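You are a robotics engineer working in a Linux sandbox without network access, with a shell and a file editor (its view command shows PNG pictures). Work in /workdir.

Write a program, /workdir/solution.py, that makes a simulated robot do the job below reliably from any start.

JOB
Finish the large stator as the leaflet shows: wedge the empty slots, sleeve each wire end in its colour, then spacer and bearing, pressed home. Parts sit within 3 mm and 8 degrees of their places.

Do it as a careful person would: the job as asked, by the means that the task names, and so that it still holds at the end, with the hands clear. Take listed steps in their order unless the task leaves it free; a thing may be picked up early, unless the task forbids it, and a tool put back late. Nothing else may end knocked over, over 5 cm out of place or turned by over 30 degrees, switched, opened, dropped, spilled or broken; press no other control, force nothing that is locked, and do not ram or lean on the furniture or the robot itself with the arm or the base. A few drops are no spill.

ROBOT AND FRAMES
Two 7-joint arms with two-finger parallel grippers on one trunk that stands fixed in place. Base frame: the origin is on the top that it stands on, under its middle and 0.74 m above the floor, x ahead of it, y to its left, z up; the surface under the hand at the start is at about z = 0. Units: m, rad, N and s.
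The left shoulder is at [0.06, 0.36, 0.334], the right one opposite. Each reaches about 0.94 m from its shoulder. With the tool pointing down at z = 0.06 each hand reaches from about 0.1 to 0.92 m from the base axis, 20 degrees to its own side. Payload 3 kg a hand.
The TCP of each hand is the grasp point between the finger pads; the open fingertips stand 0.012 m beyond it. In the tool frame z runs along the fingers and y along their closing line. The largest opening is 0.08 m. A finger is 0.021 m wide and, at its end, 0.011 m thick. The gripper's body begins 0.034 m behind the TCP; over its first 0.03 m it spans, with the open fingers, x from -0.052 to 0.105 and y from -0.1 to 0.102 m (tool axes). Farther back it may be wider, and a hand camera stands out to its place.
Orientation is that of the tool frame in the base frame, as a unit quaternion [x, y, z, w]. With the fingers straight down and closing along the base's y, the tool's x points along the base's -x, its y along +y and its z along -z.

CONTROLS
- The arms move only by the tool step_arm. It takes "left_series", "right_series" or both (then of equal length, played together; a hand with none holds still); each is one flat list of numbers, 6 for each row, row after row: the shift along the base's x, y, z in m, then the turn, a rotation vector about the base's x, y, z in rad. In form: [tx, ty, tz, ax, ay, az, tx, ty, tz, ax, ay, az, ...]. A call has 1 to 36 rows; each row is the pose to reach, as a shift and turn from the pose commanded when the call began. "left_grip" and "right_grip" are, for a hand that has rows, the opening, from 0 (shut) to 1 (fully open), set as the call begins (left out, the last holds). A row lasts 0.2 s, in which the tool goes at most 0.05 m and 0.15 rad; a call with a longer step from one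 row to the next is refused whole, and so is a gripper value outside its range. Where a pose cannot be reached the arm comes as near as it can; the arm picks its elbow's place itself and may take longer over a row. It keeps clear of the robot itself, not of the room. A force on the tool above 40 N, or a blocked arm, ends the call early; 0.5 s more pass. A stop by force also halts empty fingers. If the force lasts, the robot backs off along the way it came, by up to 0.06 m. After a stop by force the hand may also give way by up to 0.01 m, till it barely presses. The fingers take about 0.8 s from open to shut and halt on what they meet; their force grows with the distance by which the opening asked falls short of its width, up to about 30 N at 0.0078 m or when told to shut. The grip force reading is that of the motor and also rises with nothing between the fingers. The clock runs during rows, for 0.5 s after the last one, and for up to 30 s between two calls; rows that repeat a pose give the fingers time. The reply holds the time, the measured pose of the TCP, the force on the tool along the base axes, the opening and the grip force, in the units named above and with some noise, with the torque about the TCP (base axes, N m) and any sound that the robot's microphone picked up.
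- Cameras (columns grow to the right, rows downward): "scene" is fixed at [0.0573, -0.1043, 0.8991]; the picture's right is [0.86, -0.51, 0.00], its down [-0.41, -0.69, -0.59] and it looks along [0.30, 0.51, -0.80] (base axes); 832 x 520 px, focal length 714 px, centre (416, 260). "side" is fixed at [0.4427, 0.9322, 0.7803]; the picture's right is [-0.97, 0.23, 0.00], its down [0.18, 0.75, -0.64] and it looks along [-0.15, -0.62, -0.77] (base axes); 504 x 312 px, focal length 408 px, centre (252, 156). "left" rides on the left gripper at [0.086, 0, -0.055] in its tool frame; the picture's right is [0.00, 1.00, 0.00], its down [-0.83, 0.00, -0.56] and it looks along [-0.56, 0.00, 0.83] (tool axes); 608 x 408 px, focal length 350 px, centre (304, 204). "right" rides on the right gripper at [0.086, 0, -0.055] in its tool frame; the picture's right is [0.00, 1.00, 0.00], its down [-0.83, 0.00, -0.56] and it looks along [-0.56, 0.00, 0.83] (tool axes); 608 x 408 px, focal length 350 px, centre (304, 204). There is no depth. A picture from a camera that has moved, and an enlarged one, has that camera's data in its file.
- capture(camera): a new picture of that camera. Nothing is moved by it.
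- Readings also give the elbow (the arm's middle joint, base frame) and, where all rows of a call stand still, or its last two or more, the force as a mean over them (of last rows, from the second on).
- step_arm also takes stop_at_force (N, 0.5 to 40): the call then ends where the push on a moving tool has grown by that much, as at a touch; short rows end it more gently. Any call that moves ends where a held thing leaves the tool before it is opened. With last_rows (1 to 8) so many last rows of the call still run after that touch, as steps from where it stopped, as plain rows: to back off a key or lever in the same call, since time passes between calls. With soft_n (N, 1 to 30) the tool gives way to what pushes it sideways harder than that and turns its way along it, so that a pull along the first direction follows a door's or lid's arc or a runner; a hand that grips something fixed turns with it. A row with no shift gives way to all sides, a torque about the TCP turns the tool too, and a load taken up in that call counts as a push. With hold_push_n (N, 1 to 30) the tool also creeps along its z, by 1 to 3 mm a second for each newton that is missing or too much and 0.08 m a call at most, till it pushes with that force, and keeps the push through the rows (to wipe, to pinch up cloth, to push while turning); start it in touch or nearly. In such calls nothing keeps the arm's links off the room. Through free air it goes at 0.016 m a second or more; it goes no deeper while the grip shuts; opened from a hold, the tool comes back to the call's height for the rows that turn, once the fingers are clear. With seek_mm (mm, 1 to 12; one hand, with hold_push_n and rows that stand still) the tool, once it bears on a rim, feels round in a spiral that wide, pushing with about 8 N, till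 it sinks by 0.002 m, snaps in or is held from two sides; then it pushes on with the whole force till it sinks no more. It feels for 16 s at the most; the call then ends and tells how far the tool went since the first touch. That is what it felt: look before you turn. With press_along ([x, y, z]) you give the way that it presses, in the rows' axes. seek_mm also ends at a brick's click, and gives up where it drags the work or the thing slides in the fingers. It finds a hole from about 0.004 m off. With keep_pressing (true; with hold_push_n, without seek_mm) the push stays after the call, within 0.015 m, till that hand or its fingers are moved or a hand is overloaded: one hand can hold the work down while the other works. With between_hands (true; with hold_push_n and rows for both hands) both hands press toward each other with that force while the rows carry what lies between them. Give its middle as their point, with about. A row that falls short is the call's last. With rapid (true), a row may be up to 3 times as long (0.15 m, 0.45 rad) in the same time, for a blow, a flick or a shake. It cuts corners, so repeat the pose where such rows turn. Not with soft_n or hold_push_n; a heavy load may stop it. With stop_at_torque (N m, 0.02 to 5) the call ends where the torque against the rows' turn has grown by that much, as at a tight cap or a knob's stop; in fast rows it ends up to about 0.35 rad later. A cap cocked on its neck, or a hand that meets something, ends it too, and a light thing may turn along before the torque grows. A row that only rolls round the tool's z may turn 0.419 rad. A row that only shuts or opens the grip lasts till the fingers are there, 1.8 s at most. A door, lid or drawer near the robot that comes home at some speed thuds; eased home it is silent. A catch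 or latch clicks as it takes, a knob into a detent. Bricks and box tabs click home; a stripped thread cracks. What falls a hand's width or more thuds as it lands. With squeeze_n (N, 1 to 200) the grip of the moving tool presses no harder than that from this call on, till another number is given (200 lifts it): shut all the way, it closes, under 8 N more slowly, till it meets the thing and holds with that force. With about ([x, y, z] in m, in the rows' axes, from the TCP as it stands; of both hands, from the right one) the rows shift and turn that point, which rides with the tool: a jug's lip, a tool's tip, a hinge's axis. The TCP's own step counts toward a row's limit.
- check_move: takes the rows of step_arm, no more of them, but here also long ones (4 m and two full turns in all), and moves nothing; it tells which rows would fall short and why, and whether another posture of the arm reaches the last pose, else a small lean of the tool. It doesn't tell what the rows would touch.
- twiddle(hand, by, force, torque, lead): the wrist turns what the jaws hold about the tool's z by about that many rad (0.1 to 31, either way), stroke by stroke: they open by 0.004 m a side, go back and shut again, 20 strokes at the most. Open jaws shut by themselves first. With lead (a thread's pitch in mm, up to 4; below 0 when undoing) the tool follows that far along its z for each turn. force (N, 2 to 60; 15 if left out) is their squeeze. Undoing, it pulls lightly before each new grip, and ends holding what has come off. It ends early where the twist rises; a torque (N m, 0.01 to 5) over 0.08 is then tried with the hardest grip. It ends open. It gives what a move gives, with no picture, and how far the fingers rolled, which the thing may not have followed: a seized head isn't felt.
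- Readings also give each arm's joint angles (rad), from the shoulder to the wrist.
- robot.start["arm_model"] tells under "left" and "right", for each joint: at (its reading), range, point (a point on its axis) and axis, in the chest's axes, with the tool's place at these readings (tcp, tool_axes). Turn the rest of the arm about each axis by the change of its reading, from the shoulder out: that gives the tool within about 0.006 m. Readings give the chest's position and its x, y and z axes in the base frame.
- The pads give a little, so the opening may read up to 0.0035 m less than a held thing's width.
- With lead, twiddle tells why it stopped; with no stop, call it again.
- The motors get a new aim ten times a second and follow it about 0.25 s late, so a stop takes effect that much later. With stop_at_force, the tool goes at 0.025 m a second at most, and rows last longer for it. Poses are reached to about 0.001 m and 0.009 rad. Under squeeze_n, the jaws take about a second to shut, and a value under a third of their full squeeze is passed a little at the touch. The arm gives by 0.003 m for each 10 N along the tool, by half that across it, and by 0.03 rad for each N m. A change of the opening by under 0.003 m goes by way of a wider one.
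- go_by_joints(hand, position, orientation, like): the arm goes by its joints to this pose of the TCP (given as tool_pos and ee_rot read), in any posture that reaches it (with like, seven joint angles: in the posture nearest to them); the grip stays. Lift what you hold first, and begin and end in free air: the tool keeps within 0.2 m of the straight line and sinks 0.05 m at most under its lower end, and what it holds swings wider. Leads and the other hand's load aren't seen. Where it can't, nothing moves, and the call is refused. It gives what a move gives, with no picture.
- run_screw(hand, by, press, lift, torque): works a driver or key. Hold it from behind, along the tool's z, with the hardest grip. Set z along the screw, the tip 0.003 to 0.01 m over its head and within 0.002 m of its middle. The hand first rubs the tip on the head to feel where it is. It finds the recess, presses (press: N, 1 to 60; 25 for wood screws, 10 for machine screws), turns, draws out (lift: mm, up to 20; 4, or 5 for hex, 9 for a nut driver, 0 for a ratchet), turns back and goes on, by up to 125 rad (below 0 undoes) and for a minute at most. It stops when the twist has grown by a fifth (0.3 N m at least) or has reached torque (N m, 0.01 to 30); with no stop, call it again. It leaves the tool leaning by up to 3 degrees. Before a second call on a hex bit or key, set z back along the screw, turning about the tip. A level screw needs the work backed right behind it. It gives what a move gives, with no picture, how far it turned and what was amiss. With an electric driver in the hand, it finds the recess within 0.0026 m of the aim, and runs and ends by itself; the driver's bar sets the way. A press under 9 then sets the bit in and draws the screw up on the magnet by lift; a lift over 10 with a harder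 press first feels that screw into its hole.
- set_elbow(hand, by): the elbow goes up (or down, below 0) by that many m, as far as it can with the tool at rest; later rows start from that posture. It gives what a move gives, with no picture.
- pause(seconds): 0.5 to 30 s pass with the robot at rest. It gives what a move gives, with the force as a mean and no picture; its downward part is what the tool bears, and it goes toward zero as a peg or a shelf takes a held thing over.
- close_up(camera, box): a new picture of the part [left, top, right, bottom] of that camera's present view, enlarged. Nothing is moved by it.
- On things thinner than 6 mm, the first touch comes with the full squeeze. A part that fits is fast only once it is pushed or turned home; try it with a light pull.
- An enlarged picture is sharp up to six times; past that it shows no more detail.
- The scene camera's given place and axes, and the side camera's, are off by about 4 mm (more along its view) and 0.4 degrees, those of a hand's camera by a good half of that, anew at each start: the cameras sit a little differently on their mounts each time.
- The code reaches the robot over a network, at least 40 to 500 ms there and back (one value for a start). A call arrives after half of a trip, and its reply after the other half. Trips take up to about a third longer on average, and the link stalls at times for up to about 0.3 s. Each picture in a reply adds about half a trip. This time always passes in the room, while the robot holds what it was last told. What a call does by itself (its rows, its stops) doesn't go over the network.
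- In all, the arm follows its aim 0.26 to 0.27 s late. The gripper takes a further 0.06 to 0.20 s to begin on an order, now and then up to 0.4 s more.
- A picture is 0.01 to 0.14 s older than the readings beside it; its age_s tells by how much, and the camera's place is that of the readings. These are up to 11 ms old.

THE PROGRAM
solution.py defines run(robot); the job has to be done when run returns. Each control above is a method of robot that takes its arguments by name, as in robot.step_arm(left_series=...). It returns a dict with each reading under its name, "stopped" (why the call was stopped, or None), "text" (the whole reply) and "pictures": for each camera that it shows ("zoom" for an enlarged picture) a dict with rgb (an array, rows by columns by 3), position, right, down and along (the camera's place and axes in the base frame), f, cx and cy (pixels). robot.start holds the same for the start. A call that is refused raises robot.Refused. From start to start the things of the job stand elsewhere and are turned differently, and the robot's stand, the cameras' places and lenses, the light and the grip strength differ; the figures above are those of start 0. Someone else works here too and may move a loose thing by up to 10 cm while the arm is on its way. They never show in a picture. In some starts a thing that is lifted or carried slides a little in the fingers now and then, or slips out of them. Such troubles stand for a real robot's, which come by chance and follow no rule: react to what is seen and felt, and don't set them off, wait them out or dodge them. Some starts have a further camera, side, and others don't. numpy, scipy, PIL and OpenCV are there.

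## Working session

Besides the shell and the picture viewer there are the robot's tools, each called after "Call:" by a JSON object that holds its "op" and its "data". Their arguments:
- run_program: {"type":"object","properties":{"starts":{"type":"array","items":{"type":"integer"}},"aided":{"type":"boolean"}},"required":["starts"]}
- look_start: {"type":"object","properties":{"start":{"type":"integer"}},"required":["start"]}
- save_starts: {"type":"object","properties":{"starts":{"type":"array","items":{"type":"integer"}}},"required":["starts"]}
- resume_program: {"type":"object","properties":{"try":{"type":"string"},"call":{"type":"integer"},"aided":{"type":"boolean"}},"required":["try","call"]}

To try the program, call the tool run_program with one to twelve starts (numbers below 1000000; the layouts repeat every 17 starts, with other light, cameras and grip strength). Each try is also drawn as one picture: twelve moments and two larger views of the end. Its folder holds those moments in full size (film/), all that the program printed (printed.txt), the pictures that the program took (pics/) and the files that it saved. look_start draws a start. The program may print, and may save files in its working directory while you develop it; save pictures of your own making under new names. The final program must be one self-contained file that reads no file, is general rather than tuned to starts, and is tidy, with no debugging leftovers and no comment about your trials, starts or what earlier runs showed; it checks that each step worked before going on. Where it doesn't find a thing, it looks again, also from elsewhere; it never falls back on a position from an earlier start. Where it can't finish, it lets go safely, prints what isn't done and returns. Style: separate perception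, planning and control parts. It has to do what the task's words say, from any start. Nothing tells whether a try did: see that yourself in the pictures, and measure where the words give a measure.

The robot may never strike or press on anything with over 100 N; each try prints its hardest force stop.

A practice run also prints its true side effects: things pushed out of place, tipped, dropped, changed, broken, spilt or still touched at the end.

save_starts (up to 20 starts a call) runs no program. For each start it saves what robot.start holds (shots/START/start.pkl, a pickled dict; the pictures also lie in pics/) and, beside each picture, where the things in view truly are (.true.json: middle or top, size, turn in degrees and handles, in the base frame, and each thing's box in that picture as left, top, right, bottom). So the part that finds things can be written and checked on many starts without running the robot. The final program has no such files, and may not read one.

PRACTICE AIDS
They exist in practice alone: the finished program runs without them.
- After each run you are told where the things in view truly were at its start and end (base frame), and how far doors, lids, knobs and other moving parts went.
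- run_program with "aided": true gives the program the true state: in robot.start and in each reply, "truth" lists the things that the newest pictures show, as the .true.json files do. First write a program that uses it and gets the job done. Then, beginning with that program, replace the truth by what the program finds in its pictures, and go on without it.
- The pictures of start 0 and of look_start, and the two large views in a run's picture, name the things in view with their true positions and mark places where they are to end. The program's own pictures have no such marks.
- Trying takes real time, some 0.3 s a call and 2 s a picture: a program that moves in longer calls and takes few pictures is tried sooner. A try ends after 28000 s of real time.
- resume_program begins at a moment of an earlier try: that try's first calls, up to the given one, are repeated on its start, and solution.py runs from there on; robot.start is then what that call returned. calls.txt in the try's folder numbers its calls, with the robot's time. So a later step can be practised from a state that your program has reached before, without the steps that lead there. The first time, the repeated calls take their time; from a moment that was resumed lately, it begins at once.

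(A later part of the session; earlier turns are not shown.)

```bash
cd /workdir; cat src/30_plan.py
```

```text
# ==========================================================================
# Planning: kinematics, free room, and the choice of hand, grasp and posture
# ==========================================================================

DOWN = pose(axes=np.diag([-1.0, 1.0, -1.0]))
FULL_OPENING = 0.08
TRAVEL_HEIGHT = 0.18        # of the TCP between strokes
SHORT_STROKE = 0.05
APPROACH, LETTING_GO = 10 * MM, 6 * MM      # by how much the fingers then stand wider than the part
TALLEST, FARTHEST = 0.28, 0.64              # height and depth allowed for where the table has not been searched
FINGERTIP, FINGERTIP_FLAT = 12 * MM, 6.5 * MM
TIP_RADIUS, TIP_CENTRE = 11 * MM, 1.5 * MM  # of the circle that a fingertip's outline comes near
HOVER = 2.5 * MM            # a stroke that ends in a touch is planned to this far above it
YAWS = np.arange(0, 360, 10) * DEG
TILTS = np.array([0, 6, -6, 12, -12, 18, -18, 23, -23, 30, -30, 40, -40, 50, -50]) * DEG
SIDE_TILTS = np.array([-45, -50, -55, -60, 65, 70]) * DEG
ELBOW_SWINGS = (0.0, 0.7, -0.7, 1.5, -1.5)
# Postures from folded ahead to turned outward, with the shoulder edge-on to the work.  Any way may lead over them.
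FOLDED = np.array([(0.6, -0.8, 0.0, 2.45, 0.0, 1.4, -0.8), (0.0, -0.8, 0.0, 2.45, 0.0, 1.4, -0.8),
                   (-1.2, -0.8, 0.0, 2.45, 0.0, 1.4, -0.8), (0.0, 0.2, -1.3, 1.8, 0.2, 1.3, -0.8),
                   (0.85, 0.25, -2.15, 1.95, 0.2, 1.3, -0.8)])
PARKED = {'left': FOLDED[-1], 'right': FOLDED[1]}
LEAST_ROOM = 0.3            # of the margin wished for

# Low and high corners in the tool frame: body, block, plug, camera rod, camera, camera's back, wrist.
HAND_BODY = np.array([((-33, -103, -110), (33, 101, -34)), ((-54, -19, -85), (-30, 19, -45)),
                      ((-54, -45, -85), (-30, -19, -53)), ((30, -18, -75), (75, 18, -51)),
                      ((75, -14, -75), (106, 14, -49)), ((30, -20, -110), (112, 20, -62)),
                      ((-45, -45, -170), (45, 100, -110))]) * MM


def hand_boxes(opening, load=None):
    """The hand's body, its fingers at this opening, and the corners of what they hold."""
    gape, boxes = opening / 2 / MM, []
    for side in (-1, 1):
        for half, thick, back, front in ((6.5, 11, 8, 12), (10.5, 11, -8, 8), (10.5, 27, -40, -8)):
            ys = sorted((side * gape, side * (gape + thick)))
            boxes.append(((-half, ys[0], back), (half, ys[1], front)))
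    if load is not None:
        boxes.append((load.min(0) / MM, load.max(0) / MM))
    return np.concatenate([HAND_BODY, np.array(boxes) * MM])


class Chain:
    """The kinematics of one arm, for many postures at once."""

    def __init__(self, start, hand):
        model = start['arm_model'][hand]
        chest = pose(start['chest position'], np.array(start['chest axes']).T)
        self.zero = np.array(model['at'])
        self.low, self.high = np.array(model['range']).T
        self.low[1] = max(self.low[1], -1.4)      # leaning back farther, the arm comes too near its own foot
        self.points = carried(chest, np.array(model['point']))
        self.axes = np.array(model['axis']) @ chest[:3, :3].T
        self.axes /= np.linalg.norm(self.axes, axis=1, keepdims=True)
        self.tool = chest @ pose(model['tcp'], Rotation.from_matrix(np.array(model['tool_axes']).T).as_matrix())
        self.twists = np.zeros((7, 4, 4))
        self.twists[:, :3, :3] = np.cross(np.eye(3), self.axes[:, None])
        self.twists[:, :3, 3] = np.cross(self.points, self.axes)

    def forward(self, postures):
        """The tool's poses, and a point and the direction of each joint's axis."""
        angles = (postures - self.zero).T[..., None, None]
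        links = np.eye(4) + np.sin(angles) * self.twists[:, None] + (1 - np.cos(angles)) * (self.twists @ self.twists)[:, None]
        for j in range(1, 7):
            links[j] = links[j - 1] @ links[j]
        points = np.einsum('jnab,jb->nja', links[..., :3, :], np.c_[self.points, np.ones(7)])
        return links[6] @ self.tool, points, np.einsum('jnab,jb->nja', links[..., :3, :3], self.axes)

    def inverse(self, goals, postures, steps):
        """Postures near the given ones for these tool poses, and whether each got there."""
        postures, errors, busy = postures.copy(), np.ones(len(goals)), np.arange(len(goals))
        for _ in range(steps):
            tools, points, axes = self.forward(postures[busy])
            twist = goals[busy, :3, :3] @ tools[:, :3, :3].transpose(0, 2, 1)
            angle = np.arccos(np.clip((np.trace(twist, 0, 1, 2) - 1) / 2, -0.999, 1))
            twist = (twist[:, [2, 0, 1], [1, 2, 0]] - twist[:, [1, 2, 0], [2, 0, 1]]) / np.sinc(angle / np.pi)[:, None] / 2
            error = np.c_[goals[busy, :3, 3] - tools[:, :3, 3], 0.3 * twist]
            errors[busy] = np.linalg.norm(error, axis=1) + (angle > 1)
            weights = np.sqrt(np.clip(self.slack(postures[busy]) / 0.15, 0.2, 1))
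            slopes = np.concatenate([np.cross(axes, tools[:, None, :3, 3] - points), 0.3 * axes], 2) * weights[..., None]
            step = slopes @ np.linalg.solve(slopes.transpose(0, 2, 1) @ slopes + 1e-4 * np.eye(6), error[..., None])
            step = step[..., 0] * weights
            step /= np.maximum(1, np.abs(step).max(1, keepdims=True) / 0.5)
            before, postures[busy] = postures[busy], np.clip(postures[busy] + step, self.low + 0.012, self.high - 0.012)
            busy = busy[np.abs(postures[busy] - before).max(1) > 0.0005]
            if not len(busy):
                break
        return postures, errors < MM

    def slack(self, postures):
        return np.minimum(postures - self.low, self.high - postures)

    def seeds(self, goals):
        """For each goal, first guesses with the elbow swung to several sides, and some by chance."""
        hand = np.sign(self.axes[0, 2])
        offset = goals[:, :2, 3] - 0.2 * goals[:, :2, 2] - self.points[0, :2]
        heading = hand * np.arctan2(offset[:, 1], offset[:, 0])
        roll = heading - hand * np.arctan2(-goals[:, 1, 0], -goals[:, 0, 0])
        middle = (self.low[6] + self.high[6]) / 2
        seeds = np.tile([0, -0.3, 0, 2.5, 0, 0.9, 0], (len(goals), len(ELBOW_SWINGS), 1))
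        seeds[..., 0], seeds[..., 2] = heading[:, None] - np.array(ELBOW_SWINGS), np.array(ELBOW_SWINGS) * hand
        seeds[..., 6] = ((roll - middle + np.pi) % (2 * np.pi) - np.pi + middle)[:, None]
        chance = np.random.default_rng(0).uniform(self.low, self.high, (len(goals), min(12, 2 + 100 // len(goals)), 7))
        chance[..., 0], chance[..., 3] = heading[:, None] - chance[..., 2] * hand, 2.5
        return np.clip(np.concatenate([seeds, chance], 1), self.low + 0.1, self.high - 0.1)

    def spheres(self, postures):
        """Spheres (centre and radius) round the arm from its shoulder to its elbow, and from there to its hand."""
        tools, points, axes = self.forward(postures)

        def along(first, last, radius, count):
            centres = first[:, None] + np.linspace(0, 1, count)[:, None] * (last - first)[:, None]
            return np.concatenate([centres, np.full(centres.shape[:2] + (1,), radius)], 2)

        shoulder, elbow, wrist = points[:, 1], points[:, 3], points[:, 5]
        flange = tools[:, :3, 3] - 0.16 * tools[:, :3, 2]
        upper = [along(shoulder - 0.07 * axes[:, 1], shoulder + 0.07 * axes[:, 1], 0.062, 4),
                 along(shoulder, points[:, 2], 0.062, 6)]
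        middle, beside = (elbow + 2 * wrist) / 3, 0.08 * axes[:, 5]
        lower = [along(elbow, middle, 0.062, 5), along(middle + 0.6 * beside, wrist + beside, 0.05, 3),
                 along(wrist, flange - 0.085 * tools[:, :3, 2], 0.056, 2),
                 along(flange, flange - 0.045 * tools[:, :3, 2], 0.048, 2)]
        return np.concatenate(upper, 1), np.concatenate(lower, 1)

    def foot(self):
        """Spheres round the arm's foot and column, with the distance that the robot keeps from them."""
        x, y, _ = self.points[0]
        return np.array([[x + dx, y, z, radius] for dx, z, radius in (
            (0, 0.0, 0.104), (0, 0.04, 0.104), (0, 0.08, 0.10), (0, 0.12, 0.094), (0, 0.16, 0.07), (0, 0.20, 0.07),
            (0, 0.24, 0.07), (0, 0.28, 0.07), (-0.05, 0.02, 0.12), (-0.1, 0.02, 0.11))])


def spheres(points, radius, margin):
    """Obstacles are rows of a centre, a radius and the margin wished for round it."""
    points = np.asarray(points, float).reshape(-1, 3)
    return np.c_[points, np.broadcast_to(radius, len(points)), np.full(len(points), margin)]


def obstacles_of(scene, aim=None):
    """Spheres round all that is known on the table, but for the part, wire or shaft at the aim."""
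    groups = [spheres([(0.0, 0, z) for z in (0.0, 0.04, 0.08)], 0.055, 15 * MM),
              spheres([(-0.01 - 0.1 * z, 0, z) for z in np.arange(0.1, 0.8, 0.01)], np.linspace(0.04, 0.07, 70), 15 * MM)]
    if scene.stator is None:
        return np.vstack(groups)
    posts = [spheres(carried(part.middle, grid([0.0], [0.0], span(part.shape.length / 2 - 2 * MM, 4 * MM))),
                     part.shape.width / 2, 12 * MM) for part in scene.parts if part.shape not in RINGS]
    posts += [spheres(carried(part.middle, arc((0, 0, 0), part.shape.width / 2 - 5 * MM, 8)[:, :3]), 6 * MM, 12 * MM)
              for part in scene.parts if part.shape in RINGS]
    for rack in scene.racks:
        if not any(part.shape is WEDGE and gap(part.pose, rack) < RACK_LENGTH / 2 for part in scene.parts):
            posts += [spheres(carried(rack, grid([station], [0.0], PEG_TOP - np.arange(2, 12, 3) * MM)), 2 * MM, 7 * MM)
                      for station in RACK_STATIONS]
    for angle in WIRE_ANGLES:
        heights = np.arange(78, 115, 3) * MM
        sleeved = any(seat.shape is SLEEVE and seat.angle == angle and seat.state != 'empty' for seat in scene.seats)
        posts.append(spheres(carried(scene.stator @ turn(z=angle), grid([SLEEVE.radius], [0.0], heights)),
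                             np.where(sleeved & (heights < SLEEVE.home), SLEEVE.width / 2, MM), 7 * MM))
    posts.append(spheres(carried(scene.stator, grid([0.0], [0.0], np.arange(81, 110, 4) * MM)), 6 * MM, 7 * MM))
    groups += [post for post in posts
               if aim is None or np.linalg.norm(post[:, :2].mean(0) - aim[:2, 3]) > 5 * MM]
    disc = grid(span(60 * MM, 6 * MM), span(60 * MM, 6 * MM), [WINDING_TOP - 4 * MM])
    groups.append(spheres(carried(scene.stator, disc[np.hypot(*disc[:, :2].T) < 56 * MM]), 4 * MM, 3 * MM))
    wall = np.vstack([arc((0, 0, z), STATOR_RADIUS - 6 * MM, 40)[:, :3] for z in np.arange(20, 61, 10) * MM])
    groups.append(spheres(carried(scene.stator, wall), 7 * MM, 8 * MM))
    nest = grid(span(NEST_DEPTH / 2 - 6 * MM, 8.5 * MM), span(NEST_WIDTH / 2 - 6 * MM, 8.5 * MM), [NEST_TOP - 7 * MM])
    groups.append(spheres(carried(scene.stator, nest[np.hypot(*nest[:, :2].T) > 45 * MM]), 8 * MM, 4 * MM))
    for rack in scene.racks:
        board = grid(span(72 * MM, 9 * MM), span(14 * MM, 7 * MM), [RACK_TOP / 2])
        groups.append(spheres(carried(rack, board), RACK_TOP / 2 + MM, 4 * MM))
    if scene.leaflet is not None:
        y, rise = grid(span(LEAFLET_WIDTH / 2 + 0.015, 0.015), np.linspace(0, 1, 21)).T
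        face = np.c_[rise * LEAFLET_LEAN + 16 * MM, y, rise * LEAFLET_HEIGHT - 8 * MM]
        groups.append(spheres(carried(scene.leaflet, face), 20 * MM, 16 * MM))
    return np.vstack(groups)


def room_round_boxes(tools, boxes, obstacles):
    """For each tool pose, the least distance of its boxes from an obstacle, in margins."""
    obstacles = np.broadcast_to(obstacles, (len(tools),) + obstacles.shape[-2:])
    local = ((obstacles[..., :3] - tools[:, None, :3, 3]) @ tools[:, :3, :3]).astype(np.float32)
    distance = np.inf
    for low, high in boxes.astype(np.float32):
        outside = local - np.clip(local, low, high)
        distance = np.minimum(distance, np.einsum('ijk,ijk->ij', outside, outside))
    return ((np.sqrt(distance) - obstacles[..., 3]) / obstacles[..., 4]).min(1, initial=1.0)


@dataclass
class Stroke:
    """A way straight down to a pose: the pose above it, and the posture in which the arm starts there."""
    hand: str
    low: np.ndarray
    high: np.ndarray
    posture: np.ndarray
    cost: float
    index: int      # of its low pose among those asked for


def cheapest_first(plans):
    return sorted(plans, key=lambda plan: plan.cost)


class Planner:
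    def __init__(self, start, scene):
        self.scene = scene
        self.chains = {hand: Chain(start, hand) for hand in HANDS}
        self.postures = {hand: np.array(start[f'{hand}_joint angles']) for hand in HANDS}
        self.failed = []
        self.feet = np.vstack([chain.foot() for chain in self.chains.values()])
        self.idle_arm = {hand: np.concatenate(self.chains[other].spheres(PARKED[other][None]), 1)[0]
                         for hand, other in zip(HANDS, HANDS[::-1])}

    def headroom(self, points):
        """How far these points are from the table, from unsearched things on it, and from the wall behind it."""
        floor, wall = TALLEST, FARTHEST
        if self.scene.leaflet is not None:
            floor = TALLEST * (np.linalg.norm(points[..., :2] - self.scene.stator[:2, 3], axis=-1) > WORK_RADIUS + 0.1)
            wall = max(wall, self.scene.leaflet[0, 3] + LEAFLET_DEPTH - 20 * MM)
        return np.minimum(points[..., 2] - floor, wall - points[..., 0])

    def hand_room(self, tools, boxes, obstacles, least_margin=MM):
        """Free room round the hand, in margins up to 1, from the things, the arms' feet and the table."""
        obstacles = np.vstack([obstacles, spheres(self.feet[:, :3], self.feet[:, 3], 15 * MM)])
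        obstacles[:, 4] = np.maximum(obstacles[:, 4], least_margin)
        obstacles = obstacles[cdist(obstacles[:, :3], tools[:, :3, 3]).min(1) - obstacles[:, 3] < 0.23]
        room = np.concatenate([room_round_boxes(tools[k:k + 200], boxes, obstacles) for k in range(0, len(tools), 200)])
        for k, box in enumerate(boxes):
            corners = grid(*box.T) @ tools[:, :3, :3].transpose(0, 2, 1) + tools[:, None, :3, 3]
            margin = max(least_margin, 12 * MM if k < len(HAND_BODY) else MM)
            room = np.minimum(room, self.headroom(corners).min(1) / margin)
        return room

    def arm_room(self, hand, postures, obstacles):
        """Free room round the arm's links, and between its hand and its own upper arm."""
        chain, margin = self.chains[hand], 30 * MM
        upper, lower = chain.spheres(postures)
        links = np.concatenate([upper[:, -2:], lower], 1)
        obstacles = np.vstack([obstacles[::5, :4], self.feet, self.idle_arm[hand] + [0, 0, 0, 25 * MM]])
        distance = (cdist(links[..., :3].reshape(-1, 3), obstacles[:, :3]) - obstacles[:, 3]).min(1)
        distance = np.minimum(distance.reshape(links.shape[:2]), self.headroom(links)) - links[..., 3]
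        shoulder, wrist = upper[:, :7, None], lower[:, None, 4:] + [0, 0, 0, 15 * MM]
        own = np.linalg.norm(shoulder[..., :3] - wrist[..., :3], axis=-1) - shoulder[..., 3] - wrist[..., 3]
        upper = np.concatenate([upper, np.full(upper.shape[:2] + (1,), margin)], 2)
        return np.minimum(np.minimum(distance.min(1), own.min((1, 2))) / margin,
                          room_round_boxes(chain.forward(postures)[0], HAND_BODY, upper))

    def strokes(self, hand, lows, opening, aim=None, shortest=SHORT_STROKE):
        """The best stroke down to each of these poses that has one, the best of all first."""
        chain, obstacles, lows = self.chains[hand], obstacles_of(self.scene, aim), np.array(lows)
        room = self.hand_room(lows, hand_boxes(opening), obstacles) if len(lows) else np.zeros(0)
        clear = np.flatnonzero(room > LEAST_ROOM)
        if not len(clear):
            return []
        seeds = chain.seeds(lows[clear])
        postures, index = seeds.reshape(-1, 7), np.repeat(clear, seeds.shape[1])
        room, slack, found = room[index], np.full(len(index), np.inf), {}
        for rise, onward in ((0.0, 0.0), (0.5, 0.0), (1.0, 0.0), (1.0, 0.5), (1.0, 1.0)):
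            goals = lows[index]
            goals[:, 2, 3] += rise * shortest
            goals[:, 2, 3] += onward * np.maximum(TRAVEL_HEIGHT - goals[:, 2, 3], 0)
            before = postures
            postures, there = chain.inverse(goals, postures, 12 if rise else 40)
            there &= (np.abs(postures - before).max(1) < 0.7) | (rise == 0)
            if there.any():
                room[there] = np.minimum(room[there], self.arm_room(hand, postures[there], obstacles))
            stretch = np.linalg.norm(chain.forward(postures)[1][:, 5] - chain.points[1], axis=1)
            slack = np.min([slack, chain.slack(postures).min(1), 8 * (0.72 - stretch)], 0)
            keep = there & (room > LEAST_ROOM)
            if not keep.any():
                break
            postures, goals, index, room, slack = (array[keep] for array in (postures, goals, index, room, slack))
            if rise == 1:
                costs = (4 * (1 - room) + 2 * np.clip(1 - slack / 0.25, 0, 1) ** 2 + 1.5 * (1 - onward)
                         + 0.4 * np.abs(postures[:, 2]) + np.maximum(np.abs(postures[:, 4]) - 1.2, 0)
                         + 0.05 * np.abs(postures - self.postures[hand]).sum(1) + self.doubts(hand, lows[index], postures))
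                for k, goal, posture, cost in zip(index, goals, postures, costs):
                    if k not in found or cost < found[k].cost:
                        found[k] = Stroke(hand, lows[k], goal, posture, cost, k)
        return cheapest_first(found.values())

    def doubts(self, hand, lows, postures):
        """The extra cost of strokes that are like those that have failed."""
        return sum(3.0 * (np.linalg.norm(lows[:, :3, 3] - stroke.low[:3, 3], axis=1) < 0.02)
                   * (np.abs(postures - stroke.posture).max(1) < 0.5) for stroke in self.failed if stroke.hand == hand)

    def route(self, hand, start, goal, boxes):
        """Postures to go through, by straight lines in the joints, or None: the shortest way on a roadmap."""
        chain, obstacles = self.chains[hand], obstacles_of(self.scene)

        def rooms(postures):
            tools = chain.forward(postures)[0]
            return self.hand_room(tools, boxes, obstacles, 20 * MM), self.arm_room(hand, postures, obstacles), tools[:, 2, 3]

        ends = np.array([start, goal])
        end_hand, end_arm, _ = rooms(ends)

        def fit(postures):
            hand_room, arm_room, height = rooms(postures)
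            wanted = (end_hand - 0.1 + 2 * cdist(postures, ends, 'chebyshev')).min(1)
            return (hand_room >= np.minimum(wanted, 0.95)) & (arm_room >= min(end_arm.min() - 0.1, 0.6)), height

        def clear(one, other):
            good, height = fit(np.linspace(one, other, int(np.abs(other - one).max() / 0.05) + 3))
            return good.all() and height.min() > min(height[0], height[-1]) - 0.03

        random = np.random.default_rng(0)
        for count in (0, 60, 500):
            shares = np.clip(random.uniform(-0.5, 1.5, (count, 1)), 0, 1)
            nodes = start + shares * (goal - start) + random.normal(size=(count, 7)) * random.uniform(0.05, 0.6, (count, 1))
            nodes = np.clip(np.vstack([FOLDED, nodes]), chain.low + 0.03, chain.high - 0.03)
            way = shortest_way(np.vstack([ends, nodes[fit(nodes)[0]]]), clear)
            if way:
                return way
        return None


def shortest_way(nodes, clear):
    """The shortest way from the first node to the second, or None.  Its legs are checked as they are needed."""
    lengths, checked = cdist(nodes, nodes) + 0.5, set()
    for _ in range(300):
        before, path = dijkstra(lengths, indices=1, return_predecessors=True)[1], [0]
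        if before[0] < 0:
            break
        while path[-1] != 1:
            path.append(before[path[-1]])
        for leg in zip(path, path[1:]):
            if leg not in checked and not clear(*nodes[list(leg)]):
                lengths[leg] = lengths[leg[::-1]] = 0
                break
            checked.add(leg)
        else:
            return list(nodes[path[1:]])
    return None


@dataclass
class Grip:
    """How the tool holds a part."""
    held: np.ndarray      # the part's pose in the tool frame
    width: float
    hover: float          # over zero where the fingertips go down till they touch the ground
    cost: float = 0.0


@dataclass
class Transfer:
    """How a part gets from one place to another."""
    part: Part
    grip: Grip
    pick: Stroke
    place: Stroke
    cost: float


def fingertips(tilt, roll=0.0):
    """The tool's pose, leaning about the closing line, that has the centre of the fingertips at the origin."""
    return turn(y=tilt) @ turn(x=roll) @ DOWN @ shift(z=-TIP_CENTRE)


def grips(shape):
    """The grips on a part's top end from which it can be fitted: from above, and from the side for one that lies."""
    sides = [(shape.width, turn())] + [(shape.thickness, turn(z=np.pi / 2))] * (shape is WEDGE)
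    result = []
    for tilt in TILTS:
        rise = max(0.0, FINGERTIP * (np.cos(tilt) - 1) + FINGERTIP_FLAT * abs(np.sin(tilt)))
        result += [Grip(np.linalg.inv(side @ shift(z=shape.hold + rise) @ turn(y=tilt) @ DOWN), width, 0.0, 3 * abs(tilt))
                   for width, side in sides]
    for tilt in SIDE_TILTS:
        centre = shift(np.sign(tilt) * max(TIP_RADIUS - shape.thickness / 2, 3 * MM), 0, -min(shape.length / 2, 6 * MM))
        result.append(Grip(np.linalg.inv(centre @ fingertips(tilt)), shape.width, HOVER, 1 + 3 * abs(tilt)))
    return result


def symmetries(shape):
    return np.array([turn(z=yaw) for yaw in ((0, np.pi) if shape is WEDGE else YAWS)])


def plan_picks(planner, hand, part, grip):
    """Strokes that take the part in this grip, with the fingers closing level."""
    poses = part.pose @ symmetries(part.shape)
    if part.shape is not WEDGE:
        poses = np.vstack([poses, poses @ shift(z=-part.shape.length) @ turn(y=np.pi)])
    tools = shift(z=grip.hover) @ poses @ np.linalg.inv(grip.held)
    usable = (np.abs(tools[:, 2, 1]) < 6 * DEG) & (tools[:, 2, 2] < -0.5) & (part.upright != bool(grip.hover))
    return planner.strokes(hand, tools[usable], grip.width + APPROACH, part.middle)


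def plan_places(planner, hand, seat, grip):
    """Strokes that bring a part in this grip into its seat."""
    target = seat.pose(planner.scene.stator, seat.shape.release)
    tools = target @ symmetries(seat.shape) @ np.linalg.inv(grip.held)
    return planner.strokes(hand, tools, grip.width + LETTING_GO, target)


def plan_transfer(planner, parts, seat, active):
    """The best way to take one of these like parts to the seat, or None.  The active hand is preferred."""
    options = [(grip.cost + 2.5 * (hand != active), hand, grip) for hand in HANDS for grip in grips(seat.shape)]
    transfers = []
    for handicap, hand, grip in sorted(options, key=lambda option: option[0]):
        if transfers and transfers[0].cost < handicap + 1:
            break
        picks = [(part, pick) for part in parts for pick in plan_picks(planner, hand, part, grip)[:2]
                 if not transfers or handicap + pick.cost < transfers[0].cost]
        places = plan_places(planner, hand, seat, grip) if picks else []
        for part, pick in picks if places else []:
            place = min(places, key=lambda stroke: stroke.cost + 0.1 * np.abs(stroke.posture - pick.posture).sum())
            transfers.append(Transfer(part, grip, pick, place, handicap + pick.cost + place.cost))
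        transfers = cheapest_first(transfers)
    return transfers[0] if transfers else None


def order_seats(planner, seats):
    """The seats with the slots that are hardest for a grip from the side first: a fallen wedge gets the easiest."""
    def ease(seat):
        costs = [(grip.hover, grip.cost + stroke.cost) for hand in HANDS for grip in grips(WEDGE)
                 for stroke in plan_places(planner, hand, seat, grip)[:1]]
        return [-min((cost for hover, cost in costs if hover == kind), default=np.inf) for kind in (HOVER, 0.0)]

    slots = [seat for seat in seats if seat.shape is WEDGE]
    return sorted(slots, key=ease) + seats[len(slots):]


def plan_rough_picks(planner, hand, part):
    """Pairs of a grip and a stroke that get hold of a part in a tight place anyhow, the best first.

    The yaw, tilt and roll of the tool, and where it grips, are drawn by chance and bred for free room.
    """
    shape, random = part.shape, np.random.default_rng(len(planner.failed))
    corners, obstacles = box_round(part.pose, shape), obstacles_of(planner.scene, part.middle)
    bottom = max(corners[:, 2].min(), planner.scene.ground(part.middle[:3, 3]) - 2 * MM)
    spare = max(corners[:, 2].max() - bottom - WEDGE.thickness, 0)
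    pairs = []
    for axis, width in zip(part.pose[:3, :3].T, (shape.thickness, shape.width, shape.length)):
        if abs(axis[2]) > 0.6:
            continue
        across = np.ptp(corners @ [-axis[1], axis[0], 0])
        limits = np.array([45 * DEG if shape in RINGS and part.upright else 12 * DEG, 55 * DEG,
                           min(spare / 0.05, 10 * DEG), min(across / 2, 10 * MM), max(spare - 5 * MM, 0)])
        base = shift(*part.middle[:2, 3], bottom + HOVER + TIP_RADIUS) @ turn(z=np.arctan2(-axis[0], axis[1]))

        def tools_for(draws):
            return np.array([base @ turn(z=yaw + np.pi * (half > 0)) @ shift(along, 0, abs(lift) + abs(roll) * (width / 2 + 16 * MM))
                             @ fingertips(tilt, roll) for yaw, tilt, roll, along, lift, half in draws * np.r_[limits, 1]])

        draws = random.uniform(-1, 1, (1200, 6))
        for _ in range(4):
            room = planner.hand_room(tools_for(draws), hand_boxes(width + APPROACH), obstacles)
            draws = draws[np.argsort(-np.minimum(room, 0.7), kind='stable')[:200]]
            draws = np.vstack([draws, np.clip(np.repeat(draws[:80], 8, 0) + random.normal(0, 0.12, (640, 6)), -1, 1)])
        for stroke in planner.strokes(hand, tools_for(draws[:200]), width + APPROACH, part.middle):
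            cost = np.abs(draws[stroke.index, 1:5]) @ [1.5, 1, 1, 1] + (width == shape.length)
            pairs.append((Grip(np.linalg.inv(shift(z=-HOVER) @ stroke.low) @ part.pose, width, HOVER, cost), stroke))
    return sorted(pairs, key=lambda pair: pair[0].cost + pair[1].cost)


def plan_put_downs(planner, part, grip, pick):
    """Strokes that set a part on a bare spot of the table as it was picked, but for its heading."""
    tool = shift(z=-grip.hover) @ pick.low
    bottom = box_round(tool @ grip.held, part.shape)[:, 2].min()
    tool = shift(*-(tool @ grip.held @ shift(z=-part.shape.length / 2))[:2, 3], HOVER - bottom) @ tool
    tools = [spot @ turn(z=yaw) @ tool for spot in planner.scene.spots for yaw in YAWS[::3]]
    return planner.strokes(pick.hand, tools, grip.width + APPROACH)


def plan_relocation(planner, part, seat, active):
    """The best way to move a part to a bare spot from where it can be taken to the seat, or None."""
    options = [(grip.cost + pick.cost + 2.5 * (hand != active), grip, pick)
               for hand in HANDS for grip, pick in plan_rough_picks(planner, hand, part)[:1]]
    for cost, grip, pick in sorted(options, key=lambda option: option[0]):
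        puts, transfers = plan_put_downs(planner, part, grip, pick), []
        for put in puts[:len(puts) // 2 + 1:len(puts) // 24 + 1]:
            moved = Part(part.shape, part.colour, shift(z=-HOVER) @ put.low @ grip.held)
            onward = plan_transfer(planner, [moved], seat, pick.hand)
            if onward:
                transfers.append(Transfer(part, grip, pick, put, cost + put.cost + onward.cost))
            if len(transfers) > 3:
                break
        if transfers:
            return cheapest_first(transfers)[0]
    return None


def plan_press(planner, seat, active):
    """The best stroke that brings the fingertips down on the part in a seat, or None."""
    shape = seat.shape
    top = seat.pose(planner.scene.stator, shape.home + HOVER + TIP_RADIUS)
    point = top @ shift(5 * MM, 0, 2 * MM) if shape is WEDGE else top      # clear of the windings
    for hand in sorted(HANDS, key=lambda hand: hand != active):
        tilts = np.repeat(TILTS[:11], len(symmetries(shape)))
        tools = [point @ symmetry @ fingertips(tilt) for tilt in TILTS[:11] for symmetry in symmetries(shape)]
        strokes = planner.strokes(hand, tools, shape.straddle, top)
        if strokes:
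            return min(strokes, key=lambda stroke: stroke.cost + 4 * abs(tilts[stroke.index]))
    return None


def plan_views(planner, hand, camera, point, distances):
    """Places at these distances from which the hand's camera sees the point from sides that differ widely."""
    views = []

    def unhidden(tool):
        sight = np.linspace(point, (tool @ camera)[:3, 3], 30)[2:]
        return (planner.scene.ground(sight) < sight[:, 2]).all()

    def likeness(stroke):
        return sum(2 * max(0, 2 - np.linalg.norm(rotation_between(view.high, stroke.high))) ** 2 for view in views)

    for distance in distances:
        back = pose(-carried(camera, np.array([0, 0, distance])))
        tools = [pose(point) @ turn(z=yaw) @ turn(y=tilt) @ DOWN @ back for yaw in YAWS[::2] for tilt in (0, 20 * DEG)]
        strokes = planner.strokes(hand, [tool for tool in tools if unhidden(tool)], FULL_OPENING, shortest=0)
        if strokes:
            views.append(min(strokes, key=lambda stroke: stroke.cost + likeness(stroke)))
    return views
```

```bash
cd /workdir; cat src/40_control.py; cat src/90_debug.py
```

```text
# ==========================================================================
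# Control: one arm with its gripper and camera
# ==========================================================================

GUARD = 8.0      # a way down ends at this force


def floats(values):
    return [float(value) for value in np.ravel(values)]


class Arm:
    def __init__(self, robot, hand, planner):
        self.robot, self.hand, self.planner = robot, hand, planner
        self.reply = robot.start
        self.aim = self.pose
        self.load, self.gripped = None, 0.0      # the held part's corners in the tool frame, and the opening on it
        self.mount, self.cast = None, np.zeros(2)
        self.view = robot.start['pictures'][hand]
        self.view_size = np.array(self.view['rgb'].shape[1::-1])
        self.camera = np.linalg.inv(pose(self.pose[:3, 3], planner.chains[hand].tool[:3, :3])) @ camera_pose(self.view)

    def reading(self, name):
        return np.array(self.reply[f'{self.hand}_{name}'])

    @property
    def pose(self):
        return pose(self.reading('tool_pos'), Rotation.from_quat(self.reading('ee_rot')).as_matrix())

    @property
    def posture(self):
        return self.reading('joint angles')

    @property
    def width(self):
        return float(self.reading('width'))

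    def note(self, reply, goal):
        """Take in the reply to a move towards the goal.  Returns why it stopped early, or None."""
        self.reply = reply
        self.planner.postures[self.hand] = self.posture
        stopped = reply['stopped'] or ('out of reach' if 'out of reach' in reply['text'] else None)
        self.aim = self.pose if stopped else goal
        if 'heard' in reply['text']: log('  HEARD',reply['text'][reply['text'].index('heard'):][:60].replace('\n',' '),'t',reply['time']) #DBG
        if stopped and 'changed' not in stopped: log('  STOP',stopped,self.pose[:3,3],goal[:3,3]) #DBG
        if self.load is not None and (self.width < self.gripped / 2 or 'left the tool' in reply['text']):
            self.load = None
            raise Slip('the part slipped out of the fingers')
        return stopped

    def travel(self, posture, goal=None):
        """Go through free air to this posture, or to the tool pose that it stands for."""
        route = self.planner.route(self.hand, self.posture, posture, hand_boxes(self.width, self.load))
        if route is None:
            log('  no route',self.hand,self.posture.tolist(),posture.round(3).tolist()) #DBG
            raise Setback('there is no clear way for the arm')
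        for stop in route:
            self.hop(stop, goal if stop is route[-1] else None)

    def hop(self, posture, goal=None):
        """Go straight to a posture by the joints.

        Close to the robot's own body that is refused: such a hop is halved, and its last bit goes by rows.
        """
        tool = self.planner.chains[self.hand].forward(posture[None])[0][0] if goal is None else goal
        try:
            stopped = self.note(self.robot.go_by_joints(
                hand=self.hand, position=floats(tool[:3, 3]), like=floats(posture),
                orientation=floats(Rotation.from_matrix(tool[:3, :3]).as_quat())), tool)
        except self.robot.Refused:
            log('  refused',self.posture,posture) #DBG
            if np.abs(posture - self.posture).max() > 0.4 and np.linalg.norm(tool - self.aim) > 0.15:
                self.hop((self.posture + posture) / 2)
                return self.hop(posture, goal)
            stopped = self.move(tool) if self.reaches(tool) else 'out of reach'
        if np.abs(self.posture-posture).max()>.15: log('  other posture',self.posture,posture) #DBG
        if stopped:
            raise Setback(f'the arm did not get there ({stopped})')

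    def rows(self, goal, step):
        """Rows of step_arm for a straight line from the commanded pose to the goal."""
        move, twist = goal[:3, 3] - self.aim[:3, 3], rotation_between(self.aim, goal)
        count = int(np.clip(np.ceil(max(np.linalg.norm(move) / step, np.linalg.norm(twist) / 0.1)), 1, 33))
        return np.linspace(0, 1, count + 1)[1:, None] * np.r_[move, twist]

    def reaches(self, goal):
        reply = self.robot.check_move(**{f'{self.hand}_series': floats(self.rows(goal, 0.02))})
        if reply.get(f'{self.hand} hand would fall short'): log('  short',self.pose[:3,3],goal[:3,3],self.posture,reply['text']) #DBG
        return not reply.get(f'{self.hand} hand would fall short')

    def move(self, goal, step=0.02, rest=0, opening=None, force=None):
        """Move in a straight line, then rest for some rows.  Returns why it stopped early, or None."""
        rows = self.rows(goal, step)
        order = {f'{self.hand}_series': floats(np.vstack([rows] + [rows[-1]] * rest))}
        if opening is not None:
            order[f'{self.hand}_grip'] = float(min(opening / FULL_OPENING, 1))
        if force is not None:
            order['stop_at_force'] = force
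        return self.note(self.robot.step_arm(**order), goal)

    def glide(self, goal):
        """Move through what should be free air, feeling for things in the way, and come to rest."""
        stopped = self.move(goal, 5 * MM, rest=2, force=GUARD)
        if stopped:
            raise Setback(f'something is in the way ({stopped})')

    def rise(self, height):
        """Go straight up to this height, slowly at first."""
        for z, step in ((min(self.aim[2, 3] + 25 * MM, height), 5 * MM), (height, 0.02)):
            if z > self.aim[2, 3] + MM:
                self.move(shift(z=z - self.aim[2, 3]) @ self.aim, step)

    def grip(self, opening):
        """Set the fingers to this opening, and wait for them and the arm to come to rest."""
        self.move(self.aim, rest=1, opening=opening)

    def let_go(self, opening):
        self.load = None
        self.grip(opening)

    def picture(self, data):
        return Picture(data, np.eye(4) if self.mount is None else self.mount, self.cast)

    def close_up(self, corner, size):
        box = np.round(np.r_[corner, corner + size]).astype(int).tolist()
        self.last=self.robot.close_up(camera=self.hand, box=box); return self.last['pictures']['zoom'] #DBG
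        return self.robot.close_up(camera=self.hand, box=box)['pictures']['zoom']

    def look(self, points):
        """A picture enlarged as far as it still holds these points."""
        local = carried(np.linalg.inv(self.pose @ self.camera), np.array(points))
        pixels = [self.view['cx'], self.view['cy']] + self.view['f'] * local[:, :2] / np.maximum(local[:, 2:], 0.01)
        size = self.view_size * np.clip((np.ptp(pixels, axis=0) / self.view_size).max(), 0.2, 1)
        middle = (pixels.min(0) + pixels.max(0)) / 2
        return self.picture(self.close_up(np.clip(middle - size / 2, 0, self.view_size - size), size))

    def overview(self):
        """The camera's whole view at twice its size, from four enlarged quarters."""
        half = self.view_size // 2
        quarters = [[self.close_up(half * (column, row), half) for column in (0, 1)] for row in (0, 1)]
        rgb = np.vstack([np.hstack([quarter['rgb'] for quarter in row]) for row in quarters])
        picture = self.picture(dict(quarters[0][0], rgb=rgb))
        picture.balance()
        self.cast = picture.cast
        return picture

    def tool_in(self, picture):
        """Where the tool stood when its camera took the picture."""
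        return picture.given @ np.linalg.inv(self.camera)




from PIL import Image as _Image
_count=[0]
np.set_printoptions(suppress=True,precision=3,linewidth=200,legacy='1.25')
def show(name,picture,edges):
    im=np.clip(picture.rgb,0,255).astype(np.uint8)
    for u in picture.project(edges[:,:3]): cv2.circle(im,tuple(int(v) for v in np.round(np.clip(u,-1e4,1e4)*8)),8,(0,255,0),-1,cv2.LINE_AA,3)
    _count[0]+=1; _Image.fromarray(im).save('d%03d_%s.jpg'%(_count[0],name),quality=90)
def log(*a):
    with open('log.txt','a') as f: print(*a,file=f)

def things_of(reply):
    T=reply.get('truth') or []
    return T.get('things',[]) if isinstance(T,dict) else T
def true_held(reply,frame,part):
    mid=carried(frame,np.array([0,0,-part.shape.length/2]))
    for t in things_of(reply):
        if part.shape.name in t['name'] and np.linalg.norm(mid-t['centre'])<.02 and 'rack' not in t['name']:
            log('    TRUE-est',((t['centre']-mid)*1e3).round(1),'tilt',t.get('tilt'),'est tilt',round(np.arccos(min(1,frame[2,2]))/DEG,1))
def truth(robot,scene):
    for t in things_of(robot.capture(camera='scene')):
        if any(k in t['name'] for k in('wedge','sleeve','spacer','shielded','large stator')) and (t.get('tilt') or 'rack' in t['name']): log('    T',t['name'],t['centre'],t['yaw'],t['tilt'])
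def log_plan(tag,seat,t,job):
    log(tag,seat,t.pick.hand,round(t.cost,2),'tilt',round(np.arcsin(t.pick.low[2,0])/DEG),round(np.arcsin(t.place.low[2,0])/DEG),'w',round(t.grip.width*1e3),'side' if t.grip.hover else '','t',job.arm.reply['time'])
DROPS={}
_rng=[None]
def maybe_drop(job,part):
    if DROPS.get(part.colour,0)<=0 or job.transfer.place.low[2,3]<.06: return
    if part.colour=='white' and job.tries[job.seat]>1: return
    DROPS[part.colour]-=1
    arm=job.arm
    if _rng[0] is None: _rng[0]=np.random.default_rng(int(abs(job.robot.start['pictures']['left']['rgb'].sum()))%100000)
    route=job.planner.route(arm.hand,arm.posture,job.transfer.place.posture,hand_boxes(arm.width,arm.load))
    f=_rng[0].uniform(.1,1)*len(route)
    for stop in route[:int(f)]: arm.hop(stop)
    arm.hop(arm.posture+(route[int(f)]-arm.posture)*(f%1))
    log('FORCED DROP',part.colour,arm.pose[:3,3])
    arm.let_go(.05); arm.grip(.05); truth(job.robot,job.scene)
    raise Slip('forced')
import pickle as _pickle, copy as _copy
def _plain(o):
    if isinstance(o,Picture): return dict(_kind='Picture',**dict(o.__dict__,rgb=np.round(o.rgb).clip(0,255).astype(np.uint8),tensors={}))
    if isinstance(o,Shape): return dict(_kind='Shape',name=o.name)
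    if isinstance(o,(Part,Seat,Scene)): return dict(_kind=type(o).__name__,**{k:_plain(v) for k,v in o.__dict__.items()})
    if isinstance(o,list): return [_plain(v) for v in o]
    return o
def record(tag,reply,**kw):
    with open('r%03d_%s.pkl'%(_count[0]+1,tag),'wb') as f: _pickle.dump(dict({k:_plain(v) for k,v in kw.items()},truth=things_of(reply)),f)
```

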